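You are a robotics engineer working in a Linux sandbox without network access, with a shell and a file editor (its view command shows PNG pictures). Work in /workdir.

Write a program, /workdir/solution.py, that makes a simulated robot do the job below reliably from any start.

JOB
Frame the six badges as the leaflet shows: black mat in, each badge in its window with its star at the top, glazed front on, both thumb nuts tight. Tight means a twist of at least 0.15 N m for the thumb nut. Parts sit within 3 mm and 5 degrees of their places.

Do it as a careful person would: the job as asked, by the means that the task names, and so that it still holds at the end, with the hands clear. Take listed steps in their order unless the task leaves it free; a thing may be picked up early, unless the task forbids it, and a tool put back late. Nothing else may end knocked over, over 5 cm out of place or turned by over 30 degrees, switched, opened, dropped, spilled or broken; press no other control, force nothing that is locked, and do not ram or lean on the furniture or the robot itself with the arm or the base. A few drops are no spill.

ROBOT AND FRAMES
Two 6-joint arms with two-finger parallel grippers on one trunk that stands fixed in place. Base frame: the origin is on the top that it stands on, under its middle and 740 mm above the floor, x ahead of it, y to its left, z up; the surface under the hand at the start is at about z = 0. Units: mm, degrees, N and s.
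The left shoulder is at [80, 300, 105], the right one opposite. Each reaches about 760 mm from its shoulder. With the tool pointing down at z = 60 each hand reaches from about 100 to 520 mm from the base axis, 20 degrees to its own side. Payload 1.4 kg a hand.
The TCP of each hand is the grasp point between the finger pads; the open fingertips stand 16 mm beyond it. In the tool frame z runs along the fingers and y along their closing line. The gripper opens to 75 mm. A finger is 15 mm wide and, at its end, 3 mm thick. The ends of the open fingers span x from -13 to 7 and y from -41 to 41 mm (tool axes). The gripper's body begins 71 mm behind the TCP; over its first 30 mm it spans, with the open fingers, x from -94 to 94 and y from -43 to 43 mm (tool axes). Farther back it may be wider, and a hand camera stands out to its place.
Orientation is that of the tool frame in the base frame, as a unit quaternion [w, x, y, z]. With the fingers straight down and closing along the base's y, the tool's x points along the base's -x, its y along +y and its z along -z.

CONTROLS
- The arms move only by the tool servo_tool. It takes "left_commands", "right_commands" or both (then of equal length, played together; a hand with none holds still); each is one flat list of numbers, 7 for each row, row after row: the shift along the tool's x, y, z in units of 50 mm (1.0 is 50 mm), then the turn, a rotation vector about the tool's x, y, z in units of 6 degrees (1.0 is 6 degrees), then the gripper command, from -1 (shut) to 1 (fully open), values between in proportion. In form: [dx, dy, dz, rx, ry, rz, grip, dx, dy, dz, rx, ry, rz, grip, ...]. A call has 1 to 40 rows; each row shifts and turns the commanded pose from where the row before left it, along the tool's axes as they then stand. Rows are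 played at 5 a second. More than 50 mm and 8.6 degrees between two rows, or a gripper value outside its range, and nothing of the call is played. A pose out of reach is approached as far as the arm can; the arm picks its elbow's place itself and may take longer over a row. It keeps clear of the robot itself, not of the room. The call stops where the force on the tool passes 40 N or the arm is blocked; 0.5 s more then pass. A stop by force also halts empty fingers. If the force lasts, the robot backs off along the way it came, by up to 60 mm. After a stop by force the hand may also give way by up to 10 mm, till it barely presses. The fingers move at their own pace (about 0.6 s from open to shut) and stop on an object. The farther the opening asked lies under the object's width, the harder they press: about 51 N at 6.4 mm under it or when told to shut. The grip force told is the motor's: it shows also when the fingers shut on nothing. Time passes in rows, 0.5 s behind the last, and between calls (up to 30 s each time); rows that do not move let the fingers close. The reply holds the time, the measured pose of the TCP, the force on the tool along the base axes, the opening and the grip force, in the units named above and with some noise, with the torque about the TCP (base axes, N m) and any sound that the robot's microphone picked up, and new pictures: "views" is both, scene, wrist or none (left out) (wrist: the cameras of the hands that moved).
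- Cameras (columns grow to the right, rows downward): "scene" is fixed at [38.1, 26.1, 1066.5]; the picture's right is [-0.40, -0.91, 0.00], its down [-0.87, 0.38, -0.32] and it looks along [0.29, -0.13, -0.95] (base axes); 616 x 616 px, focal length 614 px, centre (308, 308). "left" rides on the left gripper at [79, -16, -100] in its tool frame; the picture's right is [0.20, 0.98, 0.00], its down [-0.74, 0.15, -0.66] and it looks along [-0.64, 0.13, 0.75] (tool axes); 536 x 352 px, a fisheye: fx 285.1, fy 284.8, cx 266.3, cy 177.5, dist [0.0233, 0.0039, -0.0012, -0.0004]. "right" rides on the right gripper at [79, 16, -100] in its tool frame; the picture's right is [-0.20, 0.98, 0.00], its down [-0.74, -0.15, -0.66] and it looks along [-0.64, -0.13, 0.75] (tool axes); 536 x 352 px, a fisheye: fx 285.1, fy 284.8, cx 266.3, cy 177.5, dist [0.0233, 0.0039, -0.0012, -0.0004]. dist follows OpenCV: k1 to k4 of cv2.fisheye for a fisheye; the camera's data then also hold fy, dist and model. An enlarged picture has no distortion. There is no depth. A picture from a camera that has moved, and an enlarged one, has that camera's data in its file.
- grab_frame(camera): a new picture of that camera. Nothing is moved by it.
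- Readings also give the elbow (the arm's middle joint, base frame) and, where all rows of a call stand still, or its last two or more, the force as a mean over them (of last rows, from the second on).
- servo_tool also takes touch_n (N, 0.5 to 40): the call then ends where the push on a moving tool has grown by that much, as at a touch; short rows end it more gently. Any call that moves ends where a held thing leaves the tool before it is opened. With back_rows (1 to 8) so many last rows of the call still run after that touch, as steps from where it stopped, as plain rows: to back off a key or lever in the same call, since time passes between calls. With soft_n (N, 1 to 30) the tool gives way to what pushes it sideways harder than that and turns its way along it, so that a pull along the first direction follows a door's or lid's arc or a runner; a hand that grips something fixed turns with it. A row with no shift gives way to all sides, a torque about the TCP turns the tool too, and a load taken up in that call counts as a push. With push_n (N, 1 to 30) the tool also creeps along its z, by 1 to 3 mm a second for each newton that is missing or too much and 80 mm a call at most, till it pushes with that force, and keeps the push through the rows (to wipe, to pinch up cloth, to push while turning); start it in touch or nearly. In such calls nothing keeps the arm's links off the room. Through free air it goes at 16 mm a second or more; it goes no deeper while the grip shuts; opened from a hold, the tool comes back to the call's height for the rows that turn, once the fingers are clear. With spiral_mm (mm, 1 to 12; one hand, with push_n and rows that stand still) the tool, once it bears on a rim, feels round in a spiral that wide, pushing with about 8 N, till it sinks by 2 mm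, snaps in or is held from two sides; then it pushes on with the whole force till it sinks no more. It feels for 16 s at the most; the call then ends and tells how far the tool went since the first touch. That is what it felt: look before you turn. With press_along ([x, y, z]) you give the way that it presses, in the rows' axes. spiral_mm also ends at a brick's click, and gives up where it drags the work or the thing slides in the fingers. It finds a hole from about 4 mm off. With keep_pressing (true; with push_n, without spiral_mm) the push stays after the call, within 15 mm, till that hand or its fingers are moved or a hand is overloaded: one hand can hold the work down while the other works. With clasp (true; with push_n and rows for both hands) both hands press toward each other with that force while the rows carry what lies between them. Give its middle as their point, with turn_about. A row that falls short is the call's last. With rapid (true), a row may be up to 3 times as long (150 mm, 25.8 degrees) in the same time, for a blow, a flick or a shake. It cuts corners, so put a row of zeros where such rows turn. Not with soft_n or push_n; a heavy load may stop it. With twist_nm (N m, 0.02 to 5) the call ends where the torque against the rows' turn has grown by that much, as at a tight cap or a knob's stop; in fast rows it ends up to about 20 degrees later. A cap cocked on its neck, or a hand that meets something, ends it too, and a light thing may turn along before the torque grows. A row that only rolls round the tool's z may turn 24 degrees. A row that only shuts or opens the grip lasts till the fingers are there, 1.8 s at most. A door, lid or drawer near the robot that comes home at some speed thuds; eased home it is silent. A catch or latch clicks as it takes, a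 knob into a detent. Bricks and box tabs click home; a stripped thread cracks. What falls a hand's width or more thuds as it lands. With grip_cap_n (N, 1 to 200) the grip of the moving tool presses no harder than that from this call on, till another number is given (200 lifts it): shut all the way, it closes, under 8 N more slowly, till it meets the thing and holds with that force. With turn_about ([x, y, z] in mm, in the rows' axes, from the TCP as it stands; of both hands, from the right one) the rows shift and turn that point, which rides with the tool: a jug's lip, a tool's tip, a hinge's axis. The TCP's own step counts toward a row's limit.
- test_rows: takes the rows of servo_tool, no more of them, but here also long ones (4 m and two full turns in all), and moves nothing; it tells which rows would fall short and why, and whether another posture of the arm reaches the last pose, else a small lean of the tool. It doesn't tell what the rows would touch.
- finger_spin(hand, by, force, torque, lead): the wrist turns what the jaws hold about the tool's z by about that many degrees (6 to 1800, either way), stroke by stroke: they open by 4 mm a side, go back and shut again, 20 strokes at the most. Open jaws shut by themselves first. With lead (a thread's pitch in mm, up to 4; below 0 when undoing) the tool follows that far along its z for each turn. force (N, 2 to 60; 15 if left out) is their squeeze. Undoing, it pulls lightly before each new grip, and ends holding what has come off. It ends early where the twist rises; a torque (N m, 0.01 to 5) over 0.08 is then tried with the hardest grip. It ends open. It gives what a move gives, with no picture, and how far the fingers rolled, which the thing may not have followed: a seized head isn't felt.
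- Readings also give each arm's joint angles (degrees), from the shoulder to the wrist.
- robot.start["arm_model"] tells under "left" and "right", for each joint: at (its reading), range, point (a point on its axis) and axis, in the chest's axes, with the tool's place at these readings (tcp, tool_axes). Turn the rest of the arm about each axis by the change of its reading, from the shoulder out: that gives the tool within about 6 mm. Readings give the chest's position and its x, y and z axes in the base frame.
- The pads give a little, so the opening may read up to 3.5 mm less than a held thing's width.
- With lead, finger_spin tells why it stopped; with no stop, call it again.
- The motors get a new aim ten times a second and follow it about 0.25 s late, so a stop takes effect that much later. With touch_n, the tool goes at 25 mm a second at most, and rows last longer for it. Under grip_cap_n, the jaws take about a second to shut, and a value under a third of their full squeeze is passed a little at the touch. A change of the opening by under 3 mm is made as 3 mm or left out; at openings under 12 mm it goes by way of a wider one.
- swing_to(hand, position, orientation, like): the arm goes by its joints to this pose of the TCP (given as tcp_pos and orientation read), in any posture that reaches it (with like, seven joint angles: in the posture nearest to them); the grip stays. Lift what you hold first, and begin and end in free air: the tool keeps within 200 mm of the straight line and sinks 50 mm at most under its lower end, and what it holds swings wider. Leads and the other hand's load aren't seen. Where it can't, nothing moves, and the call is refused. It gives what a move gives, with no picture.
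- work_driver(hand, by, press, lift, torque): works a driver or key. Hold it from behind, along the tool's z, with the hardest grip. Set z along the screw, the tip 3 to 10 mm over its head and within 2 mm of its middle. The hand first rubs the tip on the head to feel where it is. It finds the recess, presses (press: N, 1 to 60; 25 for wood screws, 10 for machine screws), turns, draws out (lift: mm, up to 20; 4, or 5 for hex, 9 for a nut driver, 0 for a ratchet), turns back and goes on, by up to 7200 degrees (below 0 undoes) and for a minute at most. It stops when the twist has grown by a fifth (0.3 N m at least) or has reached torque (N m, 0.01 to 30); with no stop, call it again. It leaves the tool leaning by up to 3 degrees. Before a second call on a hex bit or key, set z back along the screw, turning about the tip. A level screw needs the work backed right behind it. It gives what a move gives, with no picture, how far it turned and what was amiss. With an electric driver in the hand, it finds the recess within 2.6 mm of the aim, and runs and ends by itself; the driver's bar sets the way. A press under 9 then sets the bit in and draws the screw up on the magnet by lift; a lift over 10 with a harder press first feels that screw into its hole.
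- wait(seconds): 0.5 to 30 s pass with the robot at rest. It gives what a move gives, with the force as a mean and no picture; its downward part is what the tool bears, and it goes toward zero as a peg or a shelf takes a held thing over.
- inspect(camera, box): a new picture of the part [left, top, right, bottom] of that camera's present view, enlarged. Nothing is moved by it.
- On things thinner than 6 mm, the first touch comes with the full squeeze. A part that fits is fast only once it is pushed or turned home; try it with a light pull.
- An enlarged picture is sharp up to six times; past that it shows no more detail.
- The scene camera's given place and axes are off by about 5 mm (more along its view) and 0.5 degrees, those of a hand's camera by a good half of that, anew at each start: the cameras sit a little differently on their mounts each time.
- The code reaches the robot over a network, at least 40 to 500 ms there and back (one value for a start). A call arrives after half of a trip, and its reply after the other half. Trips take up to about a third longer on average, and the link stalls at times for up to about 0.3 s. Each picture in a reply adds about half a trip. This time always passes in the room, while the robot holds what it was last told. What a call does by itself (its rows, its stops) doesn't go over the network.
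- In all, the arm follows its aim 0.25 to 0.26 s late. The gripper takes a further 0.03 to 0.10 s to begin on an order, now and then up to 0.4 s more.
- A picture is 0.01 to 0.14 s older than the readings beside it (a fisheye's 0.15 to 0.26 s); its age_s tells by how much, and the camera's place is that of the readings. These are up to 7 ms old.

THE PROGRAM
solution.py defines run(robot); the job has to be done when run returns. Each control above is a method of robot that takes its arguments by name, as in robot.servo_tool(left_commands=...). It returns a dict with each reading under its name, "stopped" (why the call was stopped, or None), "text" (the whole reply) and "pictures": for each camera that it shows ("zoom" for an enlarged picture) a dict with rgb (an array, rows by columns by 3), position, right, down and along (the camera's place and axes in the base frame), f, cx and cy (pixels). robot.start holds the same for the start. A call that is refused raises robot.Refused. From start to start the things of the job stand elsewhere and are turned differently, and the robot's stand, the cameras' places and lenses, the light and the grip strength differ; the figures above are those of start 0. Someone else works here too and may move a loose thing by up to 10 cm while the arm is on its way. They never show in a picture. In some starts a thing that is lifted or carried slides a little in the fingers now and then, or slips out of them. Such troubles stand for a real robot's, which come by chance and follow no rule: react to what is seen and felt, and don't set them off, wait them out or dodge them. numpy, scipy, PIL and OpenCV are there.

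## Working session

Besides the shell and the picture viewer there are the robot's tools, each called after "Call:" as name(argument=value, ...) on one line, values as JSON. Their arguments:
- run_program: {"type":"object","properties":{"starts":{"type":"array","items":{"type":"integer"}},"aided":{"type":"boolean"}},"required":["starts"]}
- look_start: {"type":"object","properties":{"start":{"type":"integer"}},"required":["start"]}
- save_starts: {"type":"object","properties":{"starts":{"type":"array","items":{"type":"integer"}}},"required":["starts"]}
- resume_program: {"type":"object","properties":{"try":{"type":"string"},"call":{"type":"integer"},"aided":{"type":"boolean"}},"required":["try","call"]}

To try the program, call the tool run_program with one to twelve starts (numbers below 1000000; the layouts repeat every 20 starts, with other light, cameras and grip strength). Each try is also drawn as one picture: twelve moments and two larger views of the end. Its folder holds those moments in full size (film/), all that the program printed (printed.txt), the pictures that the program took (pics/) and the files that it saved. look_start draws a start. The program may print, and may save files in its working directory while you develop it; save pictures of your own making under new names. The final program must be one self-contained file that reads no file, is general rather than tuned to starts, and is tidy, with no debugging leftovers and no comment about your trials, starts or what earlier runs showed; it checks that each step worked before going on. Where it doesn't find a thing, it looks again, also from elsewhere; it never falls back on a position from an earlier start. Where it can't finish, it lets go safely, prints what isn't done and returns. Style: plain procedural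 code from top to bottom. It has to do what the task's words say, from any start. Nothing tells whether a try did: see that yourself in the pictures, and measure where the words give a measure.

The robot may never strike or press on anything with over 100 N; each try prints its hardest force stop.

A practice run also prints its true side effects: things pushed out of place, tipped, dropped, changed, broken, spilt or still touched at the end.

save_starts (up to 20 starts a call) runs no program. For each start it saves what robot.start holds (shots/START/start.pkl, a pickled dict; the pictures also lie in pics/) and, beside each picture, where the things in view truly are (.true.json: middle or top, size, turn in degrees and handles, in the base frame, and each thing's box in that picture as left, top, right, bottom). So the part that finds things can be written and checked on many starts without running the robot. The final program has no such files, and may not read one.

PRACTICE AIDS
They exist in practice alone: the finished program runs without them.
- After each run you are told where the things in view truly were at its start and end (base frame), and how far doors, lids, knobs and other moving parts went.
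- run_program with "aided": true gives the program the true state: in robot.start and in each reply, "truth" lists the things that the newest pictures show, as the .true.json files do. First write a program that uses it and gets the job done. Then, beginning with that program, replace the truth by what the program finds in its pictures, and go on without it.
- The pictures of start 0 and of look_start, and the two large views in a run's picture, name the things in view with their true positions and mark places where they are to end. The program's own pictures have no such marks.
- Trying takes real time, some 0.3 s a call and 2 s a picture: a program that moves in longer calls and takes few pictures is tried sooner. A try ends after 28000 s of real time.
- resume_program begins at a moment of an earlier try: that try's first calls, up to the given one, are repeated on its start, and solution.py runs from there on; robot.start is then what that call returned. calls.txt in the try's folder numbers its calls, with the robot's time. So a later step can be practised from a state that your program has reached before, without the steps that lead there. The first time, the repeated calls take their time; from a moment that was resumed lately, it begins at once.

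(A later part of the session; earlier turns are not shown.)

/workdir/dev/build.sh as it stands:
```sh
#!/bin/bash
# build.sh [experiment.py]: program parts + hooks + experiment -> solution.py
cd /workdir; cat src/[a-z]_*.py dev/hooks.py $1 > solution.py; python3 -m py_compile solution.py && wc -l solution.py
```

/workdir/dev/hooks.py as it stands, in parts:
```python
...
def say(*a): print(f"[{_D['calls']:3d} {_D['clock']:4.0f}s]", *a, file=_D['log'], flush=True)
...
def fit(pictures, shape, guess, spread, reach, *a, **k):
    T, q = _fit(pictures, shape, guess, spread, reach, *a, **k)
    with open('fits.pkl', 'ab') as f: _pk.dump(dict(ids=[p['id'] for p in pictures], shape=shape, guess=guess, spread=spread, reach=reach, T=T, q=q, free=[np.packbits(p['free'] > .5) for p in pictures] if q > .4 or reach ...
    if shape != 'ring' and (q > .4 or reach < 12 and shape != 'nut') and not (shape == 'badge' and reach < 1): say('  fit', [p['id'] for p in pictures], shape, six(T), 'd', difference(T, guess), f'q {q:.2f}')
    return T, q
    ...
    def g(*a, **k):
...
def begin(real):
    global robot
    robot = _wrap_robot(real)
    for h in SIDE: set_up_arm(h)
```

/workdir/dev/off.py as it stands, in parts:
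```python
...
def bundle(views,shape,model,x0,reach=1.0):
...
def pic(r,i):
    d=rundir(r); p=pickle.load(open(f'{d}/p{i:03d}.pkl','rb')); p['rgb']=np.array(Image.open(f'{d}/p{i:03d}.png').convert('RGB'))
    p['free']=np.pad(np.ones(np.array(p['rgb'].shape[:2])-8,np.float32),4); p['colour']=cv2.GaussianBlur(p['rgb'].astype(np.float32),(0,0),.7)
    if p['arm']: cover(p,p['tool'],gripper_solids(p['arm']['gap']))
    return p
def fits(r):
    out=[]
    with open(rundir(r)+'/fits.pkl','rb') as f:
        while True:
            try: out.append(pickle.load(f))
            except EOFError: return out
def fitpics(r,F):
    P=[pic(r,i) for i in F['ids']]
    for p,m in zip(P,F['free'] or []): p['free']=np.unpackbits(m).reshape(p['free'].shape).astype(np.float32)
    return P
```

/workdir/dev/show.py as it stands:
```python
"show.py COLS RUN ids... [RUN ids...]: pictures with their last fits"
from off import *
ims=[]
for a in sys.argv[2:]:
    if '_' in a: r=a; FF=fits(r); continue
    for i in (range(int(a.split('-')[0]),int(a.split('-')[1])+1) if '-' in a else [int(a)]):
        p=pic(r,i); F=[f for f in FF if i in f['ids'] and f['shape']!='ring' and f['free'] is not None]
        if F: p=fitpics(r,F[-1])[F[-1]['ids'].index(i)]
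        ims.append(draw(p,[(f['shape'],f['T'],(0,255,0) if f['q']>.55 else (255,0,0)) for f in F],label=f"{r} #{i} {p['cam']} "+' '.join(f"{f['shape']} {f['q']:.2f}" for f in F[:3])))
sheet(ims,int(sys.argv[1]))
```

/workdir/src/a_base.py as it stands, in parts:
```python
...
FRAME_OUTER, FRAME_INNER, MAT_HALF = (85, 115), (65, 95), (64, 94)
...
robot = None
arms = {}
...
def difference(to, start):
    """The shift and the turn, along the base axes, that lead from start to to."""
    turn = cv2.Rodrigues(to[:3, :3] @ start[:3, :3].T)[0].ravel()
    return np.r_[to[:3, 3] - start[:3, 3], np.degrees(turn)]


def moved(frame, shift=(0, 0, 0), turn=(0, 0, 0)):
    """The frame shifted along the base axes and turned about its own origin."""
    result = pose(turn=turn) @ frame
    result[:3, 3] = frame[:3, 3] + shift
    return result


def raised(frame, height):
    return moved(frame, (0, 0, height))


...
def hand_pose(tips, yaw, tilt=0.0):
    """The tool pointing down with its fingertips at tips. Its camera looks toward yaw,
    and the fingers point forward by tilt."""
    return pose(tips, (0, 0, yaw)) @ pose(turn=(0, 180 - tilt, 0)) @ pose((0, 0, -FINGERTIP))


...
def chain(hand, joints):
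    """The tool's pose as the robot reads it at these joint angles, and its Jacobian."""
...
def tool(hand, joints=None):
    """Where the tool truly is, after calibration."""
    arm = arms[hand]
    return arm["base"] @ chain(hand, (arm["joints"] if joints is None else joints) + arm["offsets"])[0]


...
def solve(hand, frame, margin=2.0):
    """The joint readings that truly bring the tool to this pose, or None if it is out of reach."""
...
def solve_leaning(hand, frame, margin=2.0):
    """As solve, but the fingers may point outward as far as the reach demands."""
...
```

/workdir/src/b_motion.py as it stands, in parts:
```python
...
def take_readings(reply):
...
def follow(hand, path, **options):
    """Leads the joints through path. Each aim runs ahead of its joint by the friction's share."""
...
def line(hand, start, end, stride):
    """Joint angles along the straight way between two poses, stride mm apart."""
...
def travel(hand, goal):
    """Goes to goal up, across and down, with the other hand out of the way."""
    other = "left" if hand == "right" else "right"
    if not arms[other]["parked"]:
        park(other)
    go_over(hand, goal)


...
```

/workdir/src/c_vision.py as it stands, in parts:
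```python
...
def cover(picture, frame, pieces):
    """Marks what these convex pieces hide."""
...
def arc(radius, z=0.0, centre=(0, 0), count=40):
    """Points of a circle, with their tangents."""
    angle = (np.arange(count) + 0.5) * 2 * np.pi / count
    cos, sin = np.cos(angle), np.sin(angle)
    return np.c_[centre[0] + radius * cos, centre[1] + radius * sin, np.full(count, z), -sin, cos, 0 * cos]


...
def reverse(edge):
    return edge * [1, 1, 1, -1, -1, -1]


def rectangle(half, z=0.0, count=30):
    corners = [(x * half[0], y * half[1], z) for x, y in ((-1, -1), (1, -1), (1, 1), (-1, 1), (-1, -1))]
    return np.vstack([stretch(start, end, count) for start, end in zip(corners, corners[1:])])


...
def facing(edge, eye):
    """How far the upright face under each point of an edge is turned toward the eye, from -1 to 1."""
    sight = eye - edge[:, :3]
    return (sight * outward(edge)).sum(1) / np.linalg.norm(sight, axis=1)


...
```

Call:
run_program(starts=[0,1,3,12])

```text
start 0: the program ran to its end; ended at 569 s after 231 calls; force stops 0; side effects: none; picture: runs/012_start0/film.png
truly, at the start (base frame, mm): window mat middle [459.0, -252.0, 21.0], turned -90.0 degrees; glazed front middle [439.0, 268.0, 27.0], turned -90.0 degrees; red souvenir badge middle [275.0, -252.0, 20.0], turned -55.0 degrees; yellow souvenir badge middle [345.0, -322.0, 20.0], turned -140.0 degrees; green souvenir badge middle [275.0, -182.0, 20.0], turned -70.0 degrees; blue souvenir badge middle [345.0, -182.0, 20.0], turned -115.0 degrees; purple souvenir badge middle [275.0, -322.0, 20.0], turned -30.0 degrees; orange souvenir badge middle [345.0, -252.0, 20.0], turned -130.0 degrees; thumb nut middle [292.0, 225.0, 16.0], turned -90.0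 degrees; thumb nut middle [292.0, 305.0, 16.0], turned -90.0 degrees; badge frame work board middle [387.0, 10.0, 10.0], turned -90.0 degrees; shadow box middle [342.0, 10.0, 30.0], turned -90.0 degrees; badge frame leaflet middle [647.0, 21.0, 133.0], turned -89.0 degrees
truly, at the end (base frame, mm): window mat middle [341.0, 9.0, 17.0], turned -90.0 degrees; glazed front middle [439.0, 268.0, 27.0], turned -90.0 degrees; red souvenir badge middle [372.0, 70.0, 19.0], turned -90.0 degrees; yellow souvenir badge middle [373.0, 9.0, 19.0], turned -89.0 degrees; green souvenir badge middle [373.0, -52.0, 19.0], turned -90.0 degrees; blue souvenir badge middle [310.0, 70.0, 19.0], turned -90.0 degrees; purple souvenir badge middle [311.0, 9.0, 19.0], turned -90.0 degrees; orange souvenir badge middle [311.0, -52.0, 19.0], turned -89.0 degrees; thumb nut middle [292.0, 225.0, 16.0], turned -90.0 degrees; thumb nut middle [292.0, 305.0, 16.0], turned -90.0 degrees; shadow box middle [341.0, 9.0, 30.0], turned -90.0 degrees; badge frame work board middle [387.0, 10.0, 10.0], turned -90.0 degrees; badge frame leaflet middle [647.0, 21.0, 133.0], turned -89.0 degrees
Trouble: a move was stopped: stopped in row 9 (right hand): the held thing left the tool; the commanded pose is now the measured one.

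start 1: the program ran to its end; ended at 520 s after 212 calls; force stops 0; side effects: none; picture: runs/012_start1/film.png
truly, at the start (base frame, mm): window mat middle [409.0, -252.0, 21.0], turned -90.0 degrees; glazed front middle [389.0, 268.0, 27.0], turned -90.0 degrees; red souvenir badge middle [225.0, -252.0, 20.0], turned -55.0 degrees; yellow souvenir badge middle [295.0, -322.0, 20.0], turned -140.0 degrees; green souvenir badge middle [225.0, -182.0, 20.0], turned -70.0 degrees; blue souvenir badge middle [295.0, -182.0, 20.0], turned -115.0 degrees; purple souvenir badge middle [225.0, -322.0, 20.0], turned -30.0 degrees; orange souvenir badge middle [295.0, -252.0, 20.0], turned -130.0 degrees; thumb nut middle [242.0, 225.0, 16.0], turned -90.0 degrees; thumb nut middle [242.0, 305.0, 16.0], turned -90.0 degrees; badge frame work board middle [337.0, 10.0, 10.0], turned -90.0 degrees; shadow box middle [292.0, 10.0, 30.0], turned -90.0 degrees; badge frame leaflet middle [597.0, 37.0, 133.0], turned -91.0 degrees
truly, at the end (base frame, mm): window mat middle [292.0, 9.0, 17.0], turned -90.0 degrees; glazed front middle [389.0, 268.0, 27.0], turned -90.0 degrees; red souvenir badge middle [323.0, 70.0, 19.0], turned -87.0 degrees; green souvenir badge middle [322.0, -51.0, 19.0], turned -92.0 degrees; blue souvenir badge middle [261.0, 71.0, 19.0], turned -90.0 degrees; purple souvenir badge middle [261.0, 10.0, 19.0], turned -88.0 degrees; orange souvenir badge middle [261.0, -51.0, 19.0], turned -92.0 degrees; thumb nut middle [242.0, 225.0, 16.0], turned -90.0 degrees; thumb nut middle [242.0, 305.0, 16.0], turned -90.0 degrees; shadow box middle [292.0, 10.0, 30.0], turned -90.0 degrees; badge frame work board middle [337.0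, 10.0, 10.0], turned -90.0 degrees; badge frame leaflet middle [597.0, 37.0, 133.0], turned -91.0 degrees

start 3: the program ran to its end; ended at 520 s after 240 calls; force stops 0; side effects: none; picture: runs/012_start3/film.png
truly, at the start (base frame, mm): window mat middle [459.0, -102.0, 21.0], turned -90.0 degrees; glazed front middle [439.0, 418.0, 27.0], turned -90.0 degrees; red souvenir badge middle [275.0, -102.0, 20.0], turned -55.0 degrees; yellow souvenir badge middle [345.0, -172.0, 20.0], turned -140.0 degrees; green souvenir badge middle [275.0, -32.0, 20.0], turned -70.0 degrees; blue souvenir badge middle [345.0, -32.0, 20.0], turned -115.0 degrees; purple souvenir badge middle [275.0, -172.0, 20.0], turned -30.0 degrees; orange souvenir badge middle [345.0, -102.0, 20.0], turned -130.0 degrees; thumb nut middle [292.0, 375.0, 16.0], turned -90.0 degrees; thumb nut middle [292.0, 455.0, 16.0], turned -90.0 degrees; badge frame work board middle [387.0, 160.0, 10.0], turned -90.0 degrees; shadow box middle [342.0, 160.0, 30.0], turned -90.0 degrees; badge frame leaflet middle [644.0, 150.0, 133.0], turned -91.0 degrees
truly, at the end (base frame, mm): window mat middle [343.0, 160.0, 17.0], turned -90.0 degrees; glazed front middle [439.0, 418.0, 27.0], turned -90.0 degrees; red souvenir badge middle [375.0, 221.0, 19.0], turned -91.0 degrees; yellow souvenir badge middle [374.0, 161.0, 19.0], turned -90.0 degrees; blue souvenir badge middle [312.0, 222.0, 19.0], turned -91.0 degrees; purple souvenir badge middle [313.0, 161.0, 19.0], turned -91.0 degrees; orange souvenir badge middle [313.0, 99.0, 19.0], turned -92.0 degrees; thumb nut middle [292.0, 375.0, 16.0], turned -90.0 degrees; thumb nut middle [292.0, 455.0, 16.0], turned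 -90.0 degrees; shadow box middle [343.0, 160.0, 30.0], turned -90.0 degrees; badge frame work board middle [387.0, 160.0, 10.0], turned -90.0 degrees; badge frame leaflet middle [644.0, 150.0, 133.0], turned -91.0 degrees

start 12: the program ran to its end; ended at 568 s after 252 calls; force stops 0; side effects: none; picture: runs/012_start12/film.png
truly, at the start (base frame, mm): window mat middle [459.0, -202.0, 21.0], turned -90.0 degrees; glazed front middle [439.0, 318.0, 27.0], turned -90.0 degrees; red souvenir badge middle [275.0, -202.0, 20.0], turned -55.0 degrees; yellow souvenir badge middle [345.0, -272.0, 20.0], turned -140.0 degrees; green souvenir badge middle [275.0, -132.0, 20.0], turned -70.0 degrees; blue souvenir badge middle [345.0, -132.0, 20.0], turned -115.0 degrees; purple souvenir badge middle [275.0, -272.0, 20.0], turned -30.0 degrees; orange souvenir badge middle [345.0, -202.0, 20.0], turned -130.0 degrees; thumb nut middle [292.0, 275.0, 16.0], turned -90.0 degrees; thumb nut middle [292.0, 355.0, 16.0], turned -90.0 degrees; badge frame work board middle [387.0, 60.0, 10.0], turned -90.0 degrees; shadow box middle [342.0, 60.0, 30.0], turned -90.0 degrees; badge frame leaflet middle [642.0, 60.0, 133.0], turned -90.0 degrees
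truly, at the end (base frame, mm): window mat middle [341.0, 62.0, 17.0], turned -90.0 degrees; glazed front middle [439.0, 318.0, 27.0], turned -90.0 degrees; red souvenir badge middle [372.0, 122.0, 19.0], turned -89.0 degrees; yellow souvenir badge middle [372.0, 62.0, 19.0], turned -91.0 degrees; green souvenir badge middle [372.0, 0.0, 19.0], turned -90.0 degrees; blue souvenir badge middle [310.0, 122.0, 19.0], turned -90.0 degrees; purple souvenir badge middle [309.0, 61.0, 19.0], turned -90.0 degrees; orange souvenir badge middle [309.0, 0.0, 19.0], turned -90.0 degrees; thumb nut middle [292.0, 275.0, 16.0], turned -90.0 degrees; thumb nut middle [292.0, 355.0, 16.0], turned -90.0 degrees; shadow box middle [341.0, 61.0, 30.0], turned -90.0 degrees; badge frame work board middle [387.0, 60.0, 10.0], turned -90.0 degrees; badge frame leaflet middle [642.0, 60.0, 133.0], turned -90.0 degrees
Trouble: the orange has shifted in the hand.
```

```bash
cd /workdir && for s in 0 1 3 12; do echo == $s; grep -E "misplacement|XX|!!|relay|search|set_down" runs/012_start$s/log.txt | cut -c1-150; done; sed -n '/checkpoint yellow/,/checkpoint red/p' runs/012_start1/log.txt | cut -c1-170
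```

```text
== 0
[  0    0s] > search box
[ 29   87s] > search mat
[ 41  120s] !! servo_tool {} | stopped in row 9 (right hand): the held thing left the tool; the commanded pose is now the measured one | ['stopped in 
[ 41  120s] XX put_mat a move was stopped: stopped in row 9 (right hand): the held thing left the tool; the commanded pose is now the measured one
[ 70  184s]   misplacement mat -> [-30.91 -30.11  16.22 -12.13  12.16  88.44]
[ 75  200s] > search mat
[101  264s]   misplacement mat -> [-0.08 -0.78 -0.7   0.17  0.18 -0.04]
[102  267s] > search green
[123  316s]   misplacement green -> [ 0.4   0.14  1.42 -0.39 -0.12 -0.13]
[124  319s] > search yellow
[149  380s]   misplacement yellow -> [-1.27 -1.04 -0.26 -0.44 -0.07 -0.01]
[171  432s]   misplacement red -> [ 0.99  0.11  0.65 -0.21 -0.16 -0.11]
[189  473s]   misplacement orange -> [ 0.75 -0.46  1.44 -0.17 -0.12  0.62]
[208  516s]   misplacement purple -> [ 1.35 -0.24  1.84 -0.38 -0.17 -0.34]
[231  568s]   misplacement blue -> [ 0.34  0.05  1.08 -0.28 -0.06  0.01]
== 1
[  0    0s] > search box
[ 30   83s] > search mat
[ 58  154s]   misplacement mat -> [ 0.69  1.22 -1.38  0.41  0.05  0.06]
[ 59  157s] > search green
[ 79  204s]   misplacement green -> [ 0.89  0.38  1.88 -0.12  0.11 -0.66]
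[ 80  206s] > search yellow
[105  267s]   misplacement yellow -> [ 0.66 -0.33  2.19 -0.03 -0.06  0.52]
[128  323s]   misplacement red -> [-0.35 -0.86  0.4   0.03  0.03 -0.11]
[150  374s]   misplacement orange -> [ 0.02  0.03  1.57 -0.06 -0.03 -0.22]
[170  420s]   misplacement purple -> [ 0.59 -0.8   2.08  0.15 -0.    0.63]
[190  467s]   misplacement blue -> [-0.74 -0.43  1.77  0.07  0.04 -4.23]
[212  519s]   misplacement blue -> [ 0.35  0.65  2.18  0.3  -0.15  0.07]
== 3
[  0    0s] > search box
[ 31   77s] > search mat
[ 40   98s] > search mat
[ 67  151s]   misplacement mat -> [-0.31 -0.11 -0.46  0.01 -0.   -0.25]
[ 68  154s] > search green
[ 99  218s]   misplacement green -> [ 0.67  1.5   2.11  0.24 -0.03 -0.38]
[100  221s] > relay yellow
[110  246s] > set_down right [199.08   0.     8.     0.     0.    -7.59]
[139  308s]   misplacement yellow -> [-0.08  0.85  2.05  0.16 -0.12  0.09]
[158  345s]   misplacement red -> [-0.91  0.    1.6   0.42  0.14 -0.13]
[183  400s]   misplacement orange -> [ 0.11 -1.62 -0.88 -0.07  0.26 -1.37]
[184  402s] > relay purple
[192  423s] > set_down right [198.73   0.     8.     0.     0.    97.47]
[221  484s]   misplacement purple -> [-0.02  0.42  1.83  0.32  0.13  0.04]
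[240  520s]   misplacement blue -> [ 0.4   1.1   2.21  0.27  0.11 -1.04]
== 12
[  0    0s] > search box
[ 29   79s] > search mat
[ 53  133s]   misplacement mat -> [-0.43 -0.56 -0.41 -0.11  0.11 -0.16]
[ 54  136s] > search green
[ 78  183s]   misplacement green -> [-0.77 -0.28  0.09 -0.35  0.63 -0.18]
[102  238s]   misplacement yellow -> [-0.07 -0.51 -0.44  0.12  0.38 -1.66]
[103  241s] > relay red
[112  264s] > set_down right [197.33   0.     8.     0.     0.    81.2 ]
[138  321s]   misplacement red -> [-0.48 -0.2   2.3   0.43 -0.05  0.09]
[154  359s] XX put_badge the orange has shifted in the hand
[155  361s] > set_down right [ 356.4  -208.69   22.59   -0.45    0.36  -39.48]
[183  415s]   misplacement orange -> [-1.29 -1.28  2.09 -0.23  0.31 -0.03]
[207  468s]   misplacement purple -> [-2.   -1.56 -0.19 -0.18  0.61 -0.1 ]
[232  525s]   misplacement blue -> [ 2.36  0.13  3.37 -1.4  -4.03  1.72]
[252  567s]   misplacement blue -> [ 0.5  -0.17  1.7   0.37  0.04 -0.14]
[105  267s] == checkpoint yellow real 399
[106  270s] > put_badge red
[106  270s]   choose_grasp red [322.56  71.93  20.34  -0.14  -0.     0.58] False -> right [ -0.    0.   10.3 180.   -0.  180. ]
[106  270s] > pick_up right red [ -0.    0.   10.3 180.   -0.  180. ]
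[107  271s]   gap right 57 -> 57.5 0.1
[109  275s]   spot 33 red True [ 228.88 -257.13   21.38   -0.59    0.68   35.35]
[111  283s]   settle right [ 229.01 -257.02   42.38  146.73  104.1  -144.65] 1.0 2 -> [-0.29  0.17  0.29 -0.11  0.09  0.13]
[112  283s]   fit [34] badge [ 229.61 -256.1    20.93   -0.7     0.52   35.69] d [ 0.72  1.03 -0.45 -0.1  -0.16  0.34] q 1.00
[113  286s]   sink right 42.1->31.2 err [-0.21  1.09  0.96 -0.04  0.1   0.  ] F [-0.4  0.3  2.4]
[114  288s]   gap right 0 -> 42.8 21.7
[115  290s]   sink right 30.7->45.2 err [ 3.78  1.1   4.02  0.6  -1.61 -0.02] F [ 0.9  0.3 -3. ]
[117  298s]   settle right [ 320.94   71.95   47.1   179.89    0.37 -179.88] 2.0 3 22 -> [-0.22  1.89  0.49  0.3  -0.22  0.06]
[118  298s]   fit [35] badge [322.52  69.91  37.03  -0.53   0.22   0.43] d [-0.22 -0.08  0.18 -0.09  0.   -0.1 ] q 1.00
[118  298s]   fit [35] window [322.93  72.85  16.31  -0.12   0.01   0.58] d [ 0.37  0.91  0.97  0.02  0.01 -0.  ] q 1.00
[124  317s]   settle right [ 321.53   72.93   38.9   179.98    0.67 -179.79] 0.7 6 22 -> [-0.7   1.16 -0.61  0.15 -0.    0.04]
[125  319s]   sink right 39.5->29.9 err [-1.01  0.21  4.2   0.36 -0.33 -0.24] F [6.3 7.  3.5]
[126  321s]   gap right 49 -> 49.0 0.0
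[127  323s]   sink right 34.0->56.0 err [ 1.14  1.57 -2.74  0.12 -0.22  0.23] F [-5.1 -7.8 -2.4]
[128  323s]   fit [36] badge [322.59  71.98  21.71  -0.11   0.03   0.47] d [-0.34 -0.87  0.4   0.03  0.03 -0.11] q 1.00
[128  323s]   misplacement red -> [-0.35 -0.86  0.4   0.03  0.03 -0.11]
[128  323s] BADGE red True
[128  323s] == checkpoint red real 503
```

```bash
cd /workdir/dev && cat > /workdir/tmp/q.py <<'E'
import sys; sys.path.insert(0,'/workdir/dev')
from off import *
for r in ('012_0','012_1','012_3','012_12'):
    views=[(fitpics(r,F)[0],F['T']) for F in fits(r) if F['shape']=='mat' and F['q']>.9 and F['free'] is not None and pic(r,F['ids'][0])['cam']!='scene']
    print(r,len(views))
    idx=None
    def model(x,eye):
        R,R2,wx,wy,t=x
        at=[(a*wx,b*wy) for a in(-1,1) for b in(-1,0,1)]; at0=[(a*31,b*61) for a in(-1,1) for b in(-1,0,1)]
        e=np.vstack([rectangle(MAT_HALF)]+[reverse(arc(R,0,c)) for c in at]); e0=np.vstack([rectangle(MAT_HALF)]+[reverse(arc(23,0,c)) for c in at0])
        f=np.vstack([rectangle(MAT_HALF,-t)]+[reverse(arc(R,-t,c)) for c in at])
        return np.vstack([e[facing(e0,eye)<0],f[facing(e0,eye)>0.05]])
    import io,contextlib
    b=io.StringIO()
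    with contextlib.redirect_stdout(b): bundle(views,'mat',model,[23,23,31,61,3],1.2)
    print(b.getvalue().split('\n')[-2])
E
python3 /workdir/tmp/q.py; grep -n "shifted" -B6 /workdir/runs/012_start12/log.txt | cut -c1-170; python3 show.py 3 012_1 35 36 012_0 18-21
```

```text
012_0 8
[22.95 23.   30.92 60.86  1.8 ] +- [0.01 5.   0.01 0.01 0.05] med res 0.117
012_1 4
[22.91 23.   30.93 60.88  1.69] +- [0.02 5.   0.02 0.02 0.07] med res 0.128
012_3 4
[22.73 23.   30.8  60.81  1.4 ] +- [0.04 5.   0.04 0.04 0.11] med res 0.138
012_12 5
[22.91 23.   30.93 60.85  1.84] +- [0.02 5.   0.02 0.02 0.06] med res 0.09
165-[147  343s]   sink right 43.3->32.9 err [-0.54  0.68  0.9  -0.13  0.08  0.11] F [0.  0.1 2.5]
166-[148  345s]   gap right 0 -> 42.6 20.5
167-[149  347s]   sink right 31.9->46.9 err [ 2.27  0.94  3.7   0.1  -0.45 -0.01] F [-0.3 -0.4 -2.7]
168-[153  359s]   settle right [ 316.42   -9.33   46.94   89.87  155.66 -120.  ] 2.0 3 22 -> [ 0.74  0.55 -1.24 -0.26 -0.   -0.06]
169-[154  359s]   fit [42] badge [315.98  -8.94  41.22   5.15   1.15  -2.72] d [-0.47 -0.35  2.31  5.01  1.45 -2.99] q 0.52
170-[154  359s]   fit [42] badge [315.86  -9.03  41.45   5.25   1.41  -2.88] d [-0.59 -0.44  2.54  5.11  1.72 -3.16] q 0.53
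171:[154  359s] XX put_badge the orange has shifted in the hand
```

View /workdir/tmp/a.png

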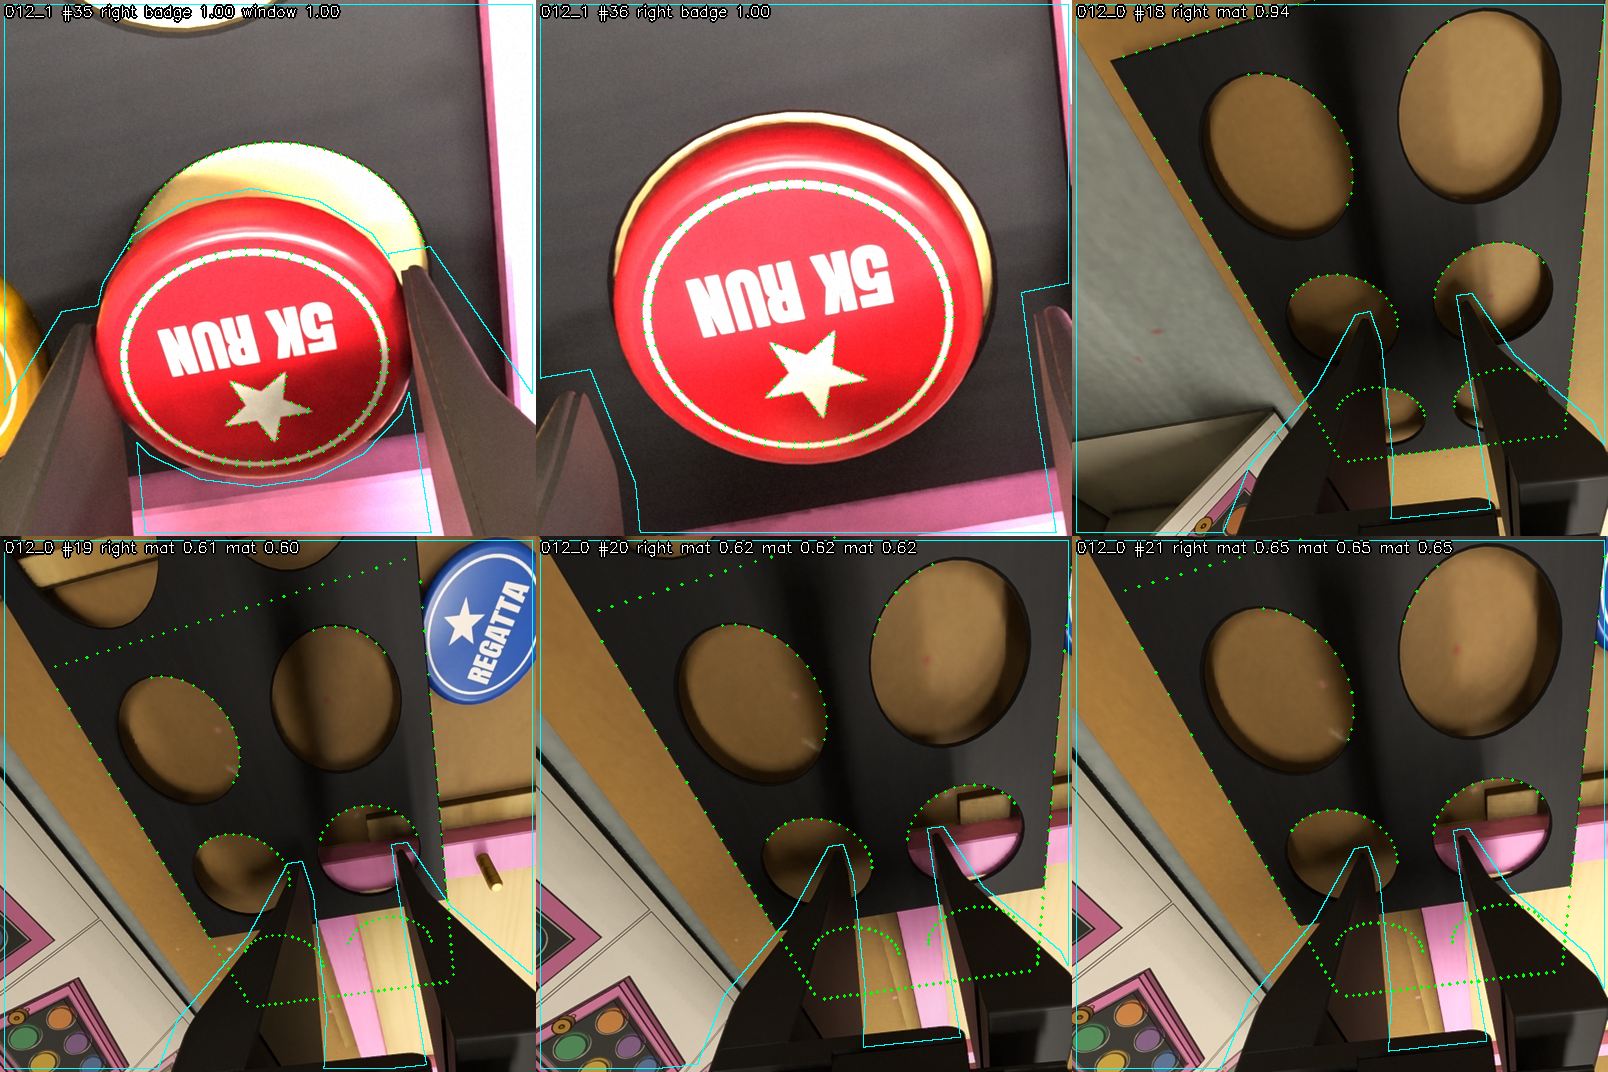

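```bash
cd /workdir/dev && cat > /workdir/tmp/q.py <<'E'
import sys; sys.path.insert(0,'/workdir/dev')
from off import *
dz=[]
for r in ('012_0','012_1','012_3','012_12'):
    FF=fits(r)
    for k,F in enumerate(FF):
        if F['shape']=='window' and F['q']>.6:
            G=[g for g in FF[k+1:k+4] if g['shape']=='badge']
            if not G: continue
            p=fitpics(r,F)[0]; p2=fitpics(r,G[0])[0]; B=G[0]['T']
            x=p['tool'][:3,0].copy(); x[2]=0; x/=np.linalg.norm(x); y=np.array([-x[1],x[0],0])
            d=B[:3,3]-F['T'][:3,3]
            # window in the later picture, beside the seated badge
            cover(p2,B,[np.vstack([arc(21,0,count=24)[:,:3],arc(22.1,-3,count=24)[:,:3]])])
            W2,q2=fit([p2],'window',raised(B,-5.6),(2,2,.01,.01,.01,.01),1.2)
            d2=B[:3,3]-W2[:3,3]
            W3,q3=fit([p],'window',moved(F['T'],(0,0,B[2,3]-5.6-F['T'][2,3])),(4,4,.01,.01,.01,.01),3); d3=B[:3,3]-W3[:3,3]
            print(r,F['ids'],'badge-window: toward cam %.2f side %.2f z %.2f'%(d@x,d@y,d[2]),'| z fixed %.2f %.2f q %.2f'%(d3@x,d3@y,q3),'| later pic %.2f %.2f q %.2f'%(d2@x,d2@y,q2), 'dist %.0f'%np.linalg.norm(p['pose'][:3,3]-F['T'][:3,3]))
        if F['shape']=='badge' and F['reach']==5 and F['spread'][3]<1 and F['q']>.9:
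            d=difference(F['T'],F['guess']); dz.append(d[2])
print(np.median(dz),np.std(dz),len(dz))
E
python3 /workdir/tmp/q.py
```

```text
012_0 [35] badge-window: toward cam -0.41 side 0.08 z 6.42 | z fixed -0.72 0.15 q 1.00 | later pic -0.38 0.75 q 1.00 dist 160
012_0 [40] badge-window: toward cam 1.50 side 0.67 z 4.74 | z fixed 1.84 0.61 q 1.00 | later pic 1.00 0.93 q 0.86 dist 161
012_0 [44] badge-window: toward cam -0.39 side -0.91 z 5.65 | z fixed -0.41 -0.91 q 1.00 | later pic -0.88 -0.08 q 1.00 dist 162
012_0 [48] badge-window: toward cam 0.02 side 0.88 z 6.44 | z fixed -0.31 0.96 q 0.98 | later pic -0.40 0.27 q 1.00 dist 158
012_0 [52] badge-window: toward cam -1.37 side -0.12 z 6.84 | z fixed -1.88 0.00 q 1.00 | later pic -0.85 -0.35 q 1.00 dist 161
012_0 [57] badge-window: toward cam -0.34 side -0.05 z 6.08 | z fixed -0.54 -0.01 q 1.00 | later pic -0.21 -0.07 q 1.00 dist 159
012_1 [26] badge-window: toward cam -0.96 side 0.11 z 6.88 | z fixed -1.45 0.24 q 0.96 | later pic -1.15 -0.43 q 1.00 dist 158
012_1 [31] badge-window: toward cam -0.24 side 0.69 z 7.19 | z fixed -0.84 0.87 q 0.94 | later pic -0.79 0.22 q 1.00 dist 155
012_1 [35] badge-window: toward cam 0.34 side 0.87 z 5.40 | z fixed 0.42 0.85 q 1.00 | later pic -0.53 0.62 q 1.00 dist 156
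012_1 [39] badge-window: toward cam -0.04 side 0.00 z 6.57 | z fixed -0.40 0.12 q 0.98 | later pic -0.54 -0.35 q 1.00 dist 157
012_1 [44] badge-window: toward cam -0.59 side 0.79 z 7.08 | z fixed -1.16 0.91 q 1.00 | later pic -0.76 -0.96 q 0.84 dist 154
012_1 [48] badge-window: toward cam 0.74 side -0.43 z 6.77 | z fixed 0.28 -0.30 q 1.00 | later pic -0.33 -0.38 q 1.00 dist 152
012_1 [52] badge-window: toward cam 0.22 side -0.71 z 7.18 | z fixed -0.31 -0.84 q 1.00 | later pic 0.76 -0.56 q 0.92 dist 153
012_3 [37] badge-window: toward cam 0.59 side -1.54 z 7.11 | z fixed -0.02 -1.68 q 0.98 | later pic 0.20 0.68 q 0.71 dist 154
012_3 [43] badge-window: toward cam 0.67 side -0.53 z 7.05 | z fixed 0.08 -0.63 q 1.00 | later pic 0.19 -0.16 q 1.00 dist 150
012_3 [47] badge-window: toward cam 0.79 side 0.45 z 6.60 | z fixed 0.43 0.37 q 1.00 | later pic -0.33 0.29 q 1.00 dist 154
012_3 [51] badge-window: toward cam 1.22 side -1.07 z 4.13 | z fixed 1.76 -1.20 q 1.00 | later pic 1.00 -0.33 q 0.85 dist 150
012_3 [57] badge-window: toward cam 0.43 side 0.02 z 6.83 | z fixed -0.05 -0.08 q 1.00 | later pic -0.20 -0.61 q 1.00 dist 155
012_3 [61] badge-window: toward cam 0.77 side -0.89 z 7.21 | z fixed 0.16 -0.99 q 1.00 | later pic 0.49 -0.78 q 0.98 dist 153
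012_12 [28] badge-window: toward cam 0.81 side -0.13 z 5.09 | z fixed 1.01 -0.17 q 1.00 | later pic -0.18 0.15 q 1.00 dist 155
012_12 [32] badge-window: toward cam -0.32 side 0.41 z 4.56 | z fixed 0.08 0.33 q 1.00 | later pic -0.55 -0.25 q 1.00 dist 151
012_12 [38] badge-window: toward cam -0.19 side 0.49 z 7.30 | z fixed -0.84 0.35 q 0.98 | later pic -0.62 0.01 q 1.00 dist 157
012_12 [46] badge-window: toward cam 1.76 side -0.47 z 7.09 | z fixed 1.13 -0.32 q 1.00 | later pic 0.62 -0.82 q 0.96 dist 155
012_12 [50] badge-window: toward cam 2.00 side 1.56 z 4.81 | z fixed 2.34 1.48 q 1.00 | later pic 0.83 0.86 q 0.96 dist 152
012_12 [54] badge-window: toward cam -1.29 side 1.97 z 8.37 | z fixed -3.10 2.26 q 0.82 | later pic -1.64 2.42 q 0.79 dist 151
012_12 [58] badge-window: toward cam -0.47 side -0.24 z 6.70 | z fixed -0.85 -0.32 q 1.00 | later pic -0.67 0.50 q 0.96 dist 154
0.06229455989323718 0.4736839304583659 34
```

```bash
cd /workdir && cat > dev/x4.py <<'E'
def run(real):
    begin(real)
    hand='right'; arm=arms[hand]
    for tips,yaw in (((321,72,25),0),((280,-100,45),40)):
        goal=hand_pose(tips,yaw); travel(hand,raised(goal,10))
        joints = solve_leaning(hand, goal, 3.0)
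        down = np.linalg.solve(chain(hand, joints)[1], [0, 0, -1, 0, 0, 0])
        sign = np.where(np.abs(down) > 0.02, np.sign(down), 1); back = sign*[0.8, 0.5, 0.7, 0.7, 0.8, 1.0]
        say('down',down,joints)
        def rep(tag): say(tag,(arm['joints']-joints)*sign,difference(tool(hand),tool(hand,joints))[[0,1,2,5]])
        for k in range(5):
            path = line(hand, tool(hand), tool(hand, joints - back), 8)
            follow(hand, path + [joints - back * s for s in (1, 0.9, 0.7, 0.5, 0.3, 0.15, 0.05, 0)]); rep('A')
        take_readings(robot.wait(seconds=1.5)); rep('  wait')
        for k in range(3):
            path = line(hand, tool(hand), tool(hand, joints - back*1.3), 8)
            follow(hand, path + [joints - back * s for s in (1.3, 1.2, 1, 0.8, 0.65, 0.55, 0.5)]); rep('B')
            for i in range(5):
                short=np.maximum((joints-arm['joints'])*sign,0); q=arm['joints']; sl=arm['slack'].copy()
                follow(hand,[q+sign*short*.7*s for s in (.5,1)]); rep('    b')
E
dev/build.sh dev/x4.py
```

```text
1178 solution.py
```

Call:
run_program(starts=[1,0])

```text
start 1: the program ran to its end; ended at 103 s after 51 calls; force stops 0; side effects: none; picture: runs/013_start1/film.png
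truly, at the start (base frame, mm): window mat middle [409.0, -252.0, 21.0], turned -90.0 degrees; glazed front middle [389.0, 268.0, 27.0], turned -90.0 degrees; red souvenir badge middle [225.0, -252.0, 20.0], turned -55.0 degrees; yellow souvenir badge middle [295.0, -322.0, 20.0], turned -140.0 degrees; green souvenir badge middle [225.0, -182.0, 20.0], turned -70.0 degrees; blue souvenir badge middle [295.0, -182.0, 20.0], turned -115.0 degrees; purple souvenir badge middle [225.0, -322.0, 20.0], turned -30.0 degrees; orange souvenir badge middle [295.0, -252.0, 20.0], turned -130.0 degrees; thumb nut middle [242.0, 225.0, 16.0], turned -90.0 degrees; thumb nut middle [242.0, 305.0, 16.0], turned -90.0 degrees; badge frame work board middle [337.0, 10.0, 10.0], turned -90.0 degrees; shadow box middle [292.0, 10.0, 30.0], turned -90.0 degrees; badge frame leaflet middle [597.0, 37.0, 133.0], turned -91.0 degrees
truly, at the end (base frame, mm): window mat middle [414.0, -287.0, 21.0], turned -89.0 degrees; glazed front middle [389.0, 233.0, 27.0], turned -89.0 degrees; red souvenir badge middle [230.0, -289.0, 20.0], turned -54.0 degrees; yellow souvenir badge middle [301.0, -358.0, 20.0], turned -139.0 degrees; green souvenir badge middle [230.0, -219.0, 20.0], turned -69.0 degrees; blue souvenir badge middle [300.0, -218.0, 20.0], turned -114.0 degrees; orange souvenir badge middle [300.0, -288.0, 20.0], turned -129.0 degrees; thumb nut middle [242.0, 188.0, 16.0], turned -89.0 degrees; thumb nut middle [241.0, 268.0, 16.0], turned -89.0 degrees; shadow box middle [294.0, -28.0, 30.0], turned -89.0 degrees; badge frame work board middle [340.0, -27.0, 10.0], turned -89.0 degrees; badge frame leaflet middle [597.0, 37.0, 133.0], turned -91.0 degrees

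start 0: the program ran to its end; ended at 104 s after 51 calls; force stops 0; side effects: none; picture: runs/013_start0/film.png
truly, at the start (base frame, mm): window mat middle [459.0, -252.0, 21.0], turned -90.0 degrees; glazed front middle [439.0, 268.0, 27.0], turned -90.0 degrees; red souvenir badge middle [275.0, -252.0, 20.0], turned -55.0 degrees; yellow souvenir badge middle [345.0, -322.0, 20.0], turned -140.0 degrees; green souvenir badge middle [275.0, -182.0, 20.0], turned -70.0 degrees; blue souvenir badge middle [345.0, -182.0, 20.0], turned -115.0 degrees; purple souvenir badge middle [275.0, -322.0, 20.0], turned -30.0 degrees; orange souvenir badge middle [345.0, -252.0, 20.0], turned -130.0 degrees; thumb nut middle [292.0, 225.0, 16.0], turned -90.0 degrees; thumb nut middle [292.0, 305.0, 16.0], turned -90.0 degrees; badge frame work board middle [387.0, 10.0, 10.0], turned -90.0 degrees; shadow box middle [342.0, 10.0, 30.0], turned -90.0 degrees; badge frame leaflet middle [647.0, 21.0, 133.0], turned -89.0 degrees
truly, at the end (base frame, mm): window mat middle [460.0, -264.0, 21.0], turned -90.0 degrees; glazed front middle [439.0, 256.0, 27.0], turned -90.0 degrees; red souvenir badge middle [276.0, -264.0, 20.0], turned -55.0 degrees; yellow souvenir badge middle [347.0, -334.0, 20.0], turned -140.0 degrees; green souvenir badge middle [276.0, -194.0, 20.0], turned -70.0 degrees; blue souvenir badge middle [346.0, -194.0, 20.0], turned -115.0 degrees; purple souvenir badge middle [277.0, -334.0, 20.0], turned -30.0 degrees; orange souvenir badge middle [346.0, -264.0, 20.0], turned -130.0 degrees; thumb nut middle [292.0, 213.0, 16.0], turned -90.0 degrees; thumb nut middle [292.0, 293.0, 16.0], turned -90.0 degrees; shadow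 box middle [343.0, -3.0, 30.0], turned -90.0 degrees; badge frame work board middle [388.0, -2.0, 10.0], turned -90.0 degrees; badge frame leaflet middle [647.0, 21.0, 133.0], turned -89.0 degrees
```

```bash
cd /workdir && cut -c11-120 runs/013_start1/log.txt;  cut -c11-120 runs/013_start0/log.txt | head -25
```

```text
] down [ 0.   -0.02  0.27 -0.25  0.    0.  ] [50.66 52.46 47.84 79.7  90.   50.66]
] A [-0.49  0.63 -0.36 -0.53 -0.53 -0.14] [ 1.9  -1.5   6.7  -0.34]
] A [-0.26  1.05  0.37  0.05 -0.01  0.08] [ 1.6  -1.2   6.5  -0.34]
] A [-0.32  0.45 -0.54 -0.48 -0.28 -0.43] [ 1.8  -0.8   5.9   0.11]
] A [-0.08  0.29 -0.89 -0.71  0.21 -0.31] [ 1.5  -0.4   5.9   0.23]
] A [ 0.06  0.78 -0.03 -0.21  0.55  0.28] [ 0.9  -0.5   5.8  -0.23]
]   wait [ 0.1   0.92  0.18 -0.07  0.64  0.32] [ 0.8  -0.5   5.9  -0.23]
] B [-0.61  0.04 -0.9  -0.66 -1.28 -0.72] [ 1.6  -0.4   4.9   0.11]
]     b [-0.32  0.44 -0.31 -0.3  -0.53 -0.2 ] [ 1.2  -0.3   5.   -0.11]
]     b [-0.22  0.71  0.15 -0.05 -0.28 -0.11] [ 0.8  -0.6   5.   -0.11]
]     b [-0.15  0.68  0.04 -0.14 -0.11 -0.03] [ 0.7  -0.5   5.1  -0.11]
]     b [-0.05  0.74  0.11 -0.07  0.14  0.06] [ 0.7  -0.4   5.1  -0.11]
]     b [ 0.    0.82  0.19  0.    0.23 -0.  ] [ 0.6 -0.3  5.3  0. ]
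] B [-0.35 -0.14 -1.25 -0.96 -0.72 -0.69] [ 1.1  -0.3   4.7   0.34]
]     b [-0.26 -0.03 -1.1  -0.87 -0.47 -0.48] [ 1.   -0.2   4.8   0.23]
]     b [-0.1   0.52 -0.13 -0.15 -0.11 -0.22] [ 0.7  -0.1   4.6   0.11]
]     b [-0.07  0.59  0.06  0.05 -0.03 -0.07] [0.8 0.1 4.2 0. ]
]     b [-0.02  0.72  0.26  0.19  0.06 -0.02] [0.6 0.2 4.3 0. ]
]     b [ 0.01  0.55 -0.05 -0.05  0.14  0.01] [0.6 0.3 4.3 0. ]
] B [-0.52  0.07 -0.59 -0.38 -1.28 -0.51] [ 1.   0.2  3.8 -0. ]
]     b [-0.2   0.29 -0.33 -0.25 -0.45 -0.08] [ 0.6   0.3   3.9  -0.11]
]     b [-0.13  0.21 -0.53 -0.38 -0.29 -0.12] [ 0.6  0.4  4.  -0. ]
]     b [ 0.02  0.37 -0.31 -0.2   0.05  0.02] [0.5 0.6 4.1 0. ]
]     b [ 0.1   0.48 -0.09 -0.01  0.14  0.1 ] [0.2 0.9 3.9 0. ]
]     b [0.14 0.59 0.09 0.13 0.23 0.14] [0.1 1.  3.9 0. ]
] down [-0.    0.05  0.17 -0.22 -0.   -0.  ] [ 41.99  16.66 100.14  63.2   90.     2.  ]
] A [-1.5   1.32  1.09 -5.79  6.72 -0.95] [ -4.9  -41.    -2.3   -0.07]
] A [-0.18  0.1  -0.2  -0.1  -0.    0.05] [ 1.   -0.3   0.3  -0.23]
] A [-0.04 -0.04 -0.12 -0.1   0.15  0.23] [ 0.5  -0.2   0.7  -0.27]
] A [ 0.2   0.05  0.12  0.06 -0.04 -0.15] [-1.    0.5  -0.7   0.35]
] A [-0.21  0.16 -0.26 -0.08 -0.36  0.05] [ 0.7   0.6   0.2  -0.27]
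]   wait [-0.19  0.15 -0.17 -0.   -0.36  0.08] [ 0.5   0.6  -0.1  -0.27]
] B [-0.25 -0.18 -0.4  -0.12  0.06 -0.24] [ 2.4  -0.1   2.4  -0.01]
]     b [-0.16 -0.21 -0.02 -0.02  0.09 -0.04] [ 0.9  -0.7   1.1  -0.12]
]     b [ 0.06  0.09 -0.03 -0.08  0.06 -0.18] [-0.2  -0.2  -0.3   0.24]
]     b [ 0.07  0.08  0.01 -0.06  0.06 -0.17] [-0.3  -0.2  -0.4   0.24]
]     b [ 0.08  0.08  0.06 -0.01  0.06 -0.16] [-0.4  -0.2  -0.6   0.24]
]     b [ 0.08  0.05  0.12  0.02  0.06 -0.16] [-0.5  -0.3  -0.7   0.24]
] B [-0.63 -0.37 -0.32 -0.44 -0.64 -0.36] [ 1.2  -1.2   3.3  -0.27]
]     b [-0.18 -0.   -0.38 -0.3  -0.21  0.09] [ 0.7   0.3   1.6  -0.27]
]     b [ 0.27  0.01  0.01 -0.11  0.32  0.14] [-0.8   0.1   0.    0.13]
]     b [ 0.23 -0.06  0.17  0.13  0.26  0.1 ] [-0.6   0.2  -0.4   0.13]
]     b [ 0.22 -0.01  0.13  0.14  0.26  0.09] [-0.4   0.3  -0.5   0.13]
]     b [ 0.22 -0.04  0.19  0.17  0.26  0.09] [-0.5   0.2  -0.6   0.13]
] B [-0.73 -0.21 -0.31 -0.37 -0.68 -0.5 ] [ 1.6  -1.5   2.4  -0.23]
]     b [-0.29 -0.17 -0.28 -0.11 -0.24 -0.42] [ 1.6  -0.1   1.9   0.13]
]     b [ 0.16 -0.19  0.12  0.14  0.09  0.02] [-0.3   0.5   0.4   0.13]
]     b [0.19 0.21 0.07 0.08 0.17 0.06] [-0.5   0.3  -1.3   0.13]
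]     b [0.2  0.2  0.1  0.11 0.17 0.07] [-0.6   0.3  -1.4   0.13]
]     b [0.22 0.19 0.14 0.13 0.17 0.08] [-0.7   0.3  -1.5   0.13]
] down [ 0.   -0.02  0.27 -0.25 -0.    0.  ] [50.67 52.41 47.9  79.69 90.   50.67]
] A [ 0.1   0.81  0.65 -0.03 -2.19 -0.35] [-6.7   2.8   5.    0.46]
] A [ 0.32  0.23 -0.6  -0.86 -0.57 -0.14] [-4.    1.6   4.9   0.46]
] A [-0.03  0.75  0.45  0.06 -1.19 -0.49] [-2.9   1.1   4.6   0.46]
] A [ 0.27  0.31 -0.46 -0.67 -0.23 -0.19] [-2.7   1.    4.6   0.46]
] A [ 0.04  0.16 -0.58 -0.74 -0.89 -0.3 ] [-2.7   1.1   4.4   0.34]
]   wait [ 0.08  0.33 -0.29 -0.54 -0.81 -0.15] [-2.8   1.1   4.4   0.23]
] B [-0.17 -0.33 -1.37 -1.32 -1.41 -0.63] [-2.4   0.9   4.4   0.46]
]     b [-0.01  0.12 -0.65 -0.77 -0.89 -0.35] [-2.3   0.9   4.4   0.34]
]     b [ 0.05  0.37 -0.16 -0.37 -0.72 -0.18] [-2.3   1.    4.    0.23]
]     b [ 0.14  0.4  -0.14 -0.33 -0.47 -0.09] [-2.2   1.1   4.    0.23]
]     b [ 0.15  0.52  0.09 -0.15 -0.38 -0.08] [-2.1   1.    3.9   0.23]
]     b [ 0.23  0.58  0.13 -0.11 -0.13  0.  ] [-2.    1.    4.    0.23]
] B [-0.01  0.05 -0.7  -0.76 -0.73 -0.36] [-1.8   0.7   3.9   0.34]
]     b [-0.02  0.64  0.48  0.24 -0.78 -0.36] [-1.7   0.9   3.3   0.34]
]     b [-0.    0.74  0.68  0.42 -0.69 -0.34] [-1.6   0.9   3.1   0.34]
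]     b [ 0.08  0.8   0.78  0.51 -0.44 -0.27] [-1.5   0.9   3.    0.34]
]     b [ 0.12  0.78  0.72  0.46 -0.27 -0.11] [-1.4   0.9   3.    0.23]
]     b [ 0.17  0.74  0.64  0.39 -0.11  0.06] [-1.4   1.    3.    0.11]
] B [-0.13 -0.49 -1.56 -1.38 -0.93 -0.25] [-1.4   0.7   3.6   0.11]
]     b [-0.11 -0.09 -0.8  -0.79 -0.82 -0.23] [-1.3   0.6   3.3   0.11]
]     b [-0.07  0.26 -0.11 -0.14 -0.63 -0.18] [-0.9   0.8   2.8   0.11]
]     b [-0.01  0.23 -0.15 -0.17 -0.47 -0.13] [-0.9   0.8   2.7   0.11]
]     b [ 0.11  0.53  0.34  0.22 -0.04 -0.  ] [-0.7   0.7   2.6   0.11]
]     b [ 0.1   0.51  0.3   0.2  -0.04 -0.01] [-0.6   0.7   2.6   0.11]
```

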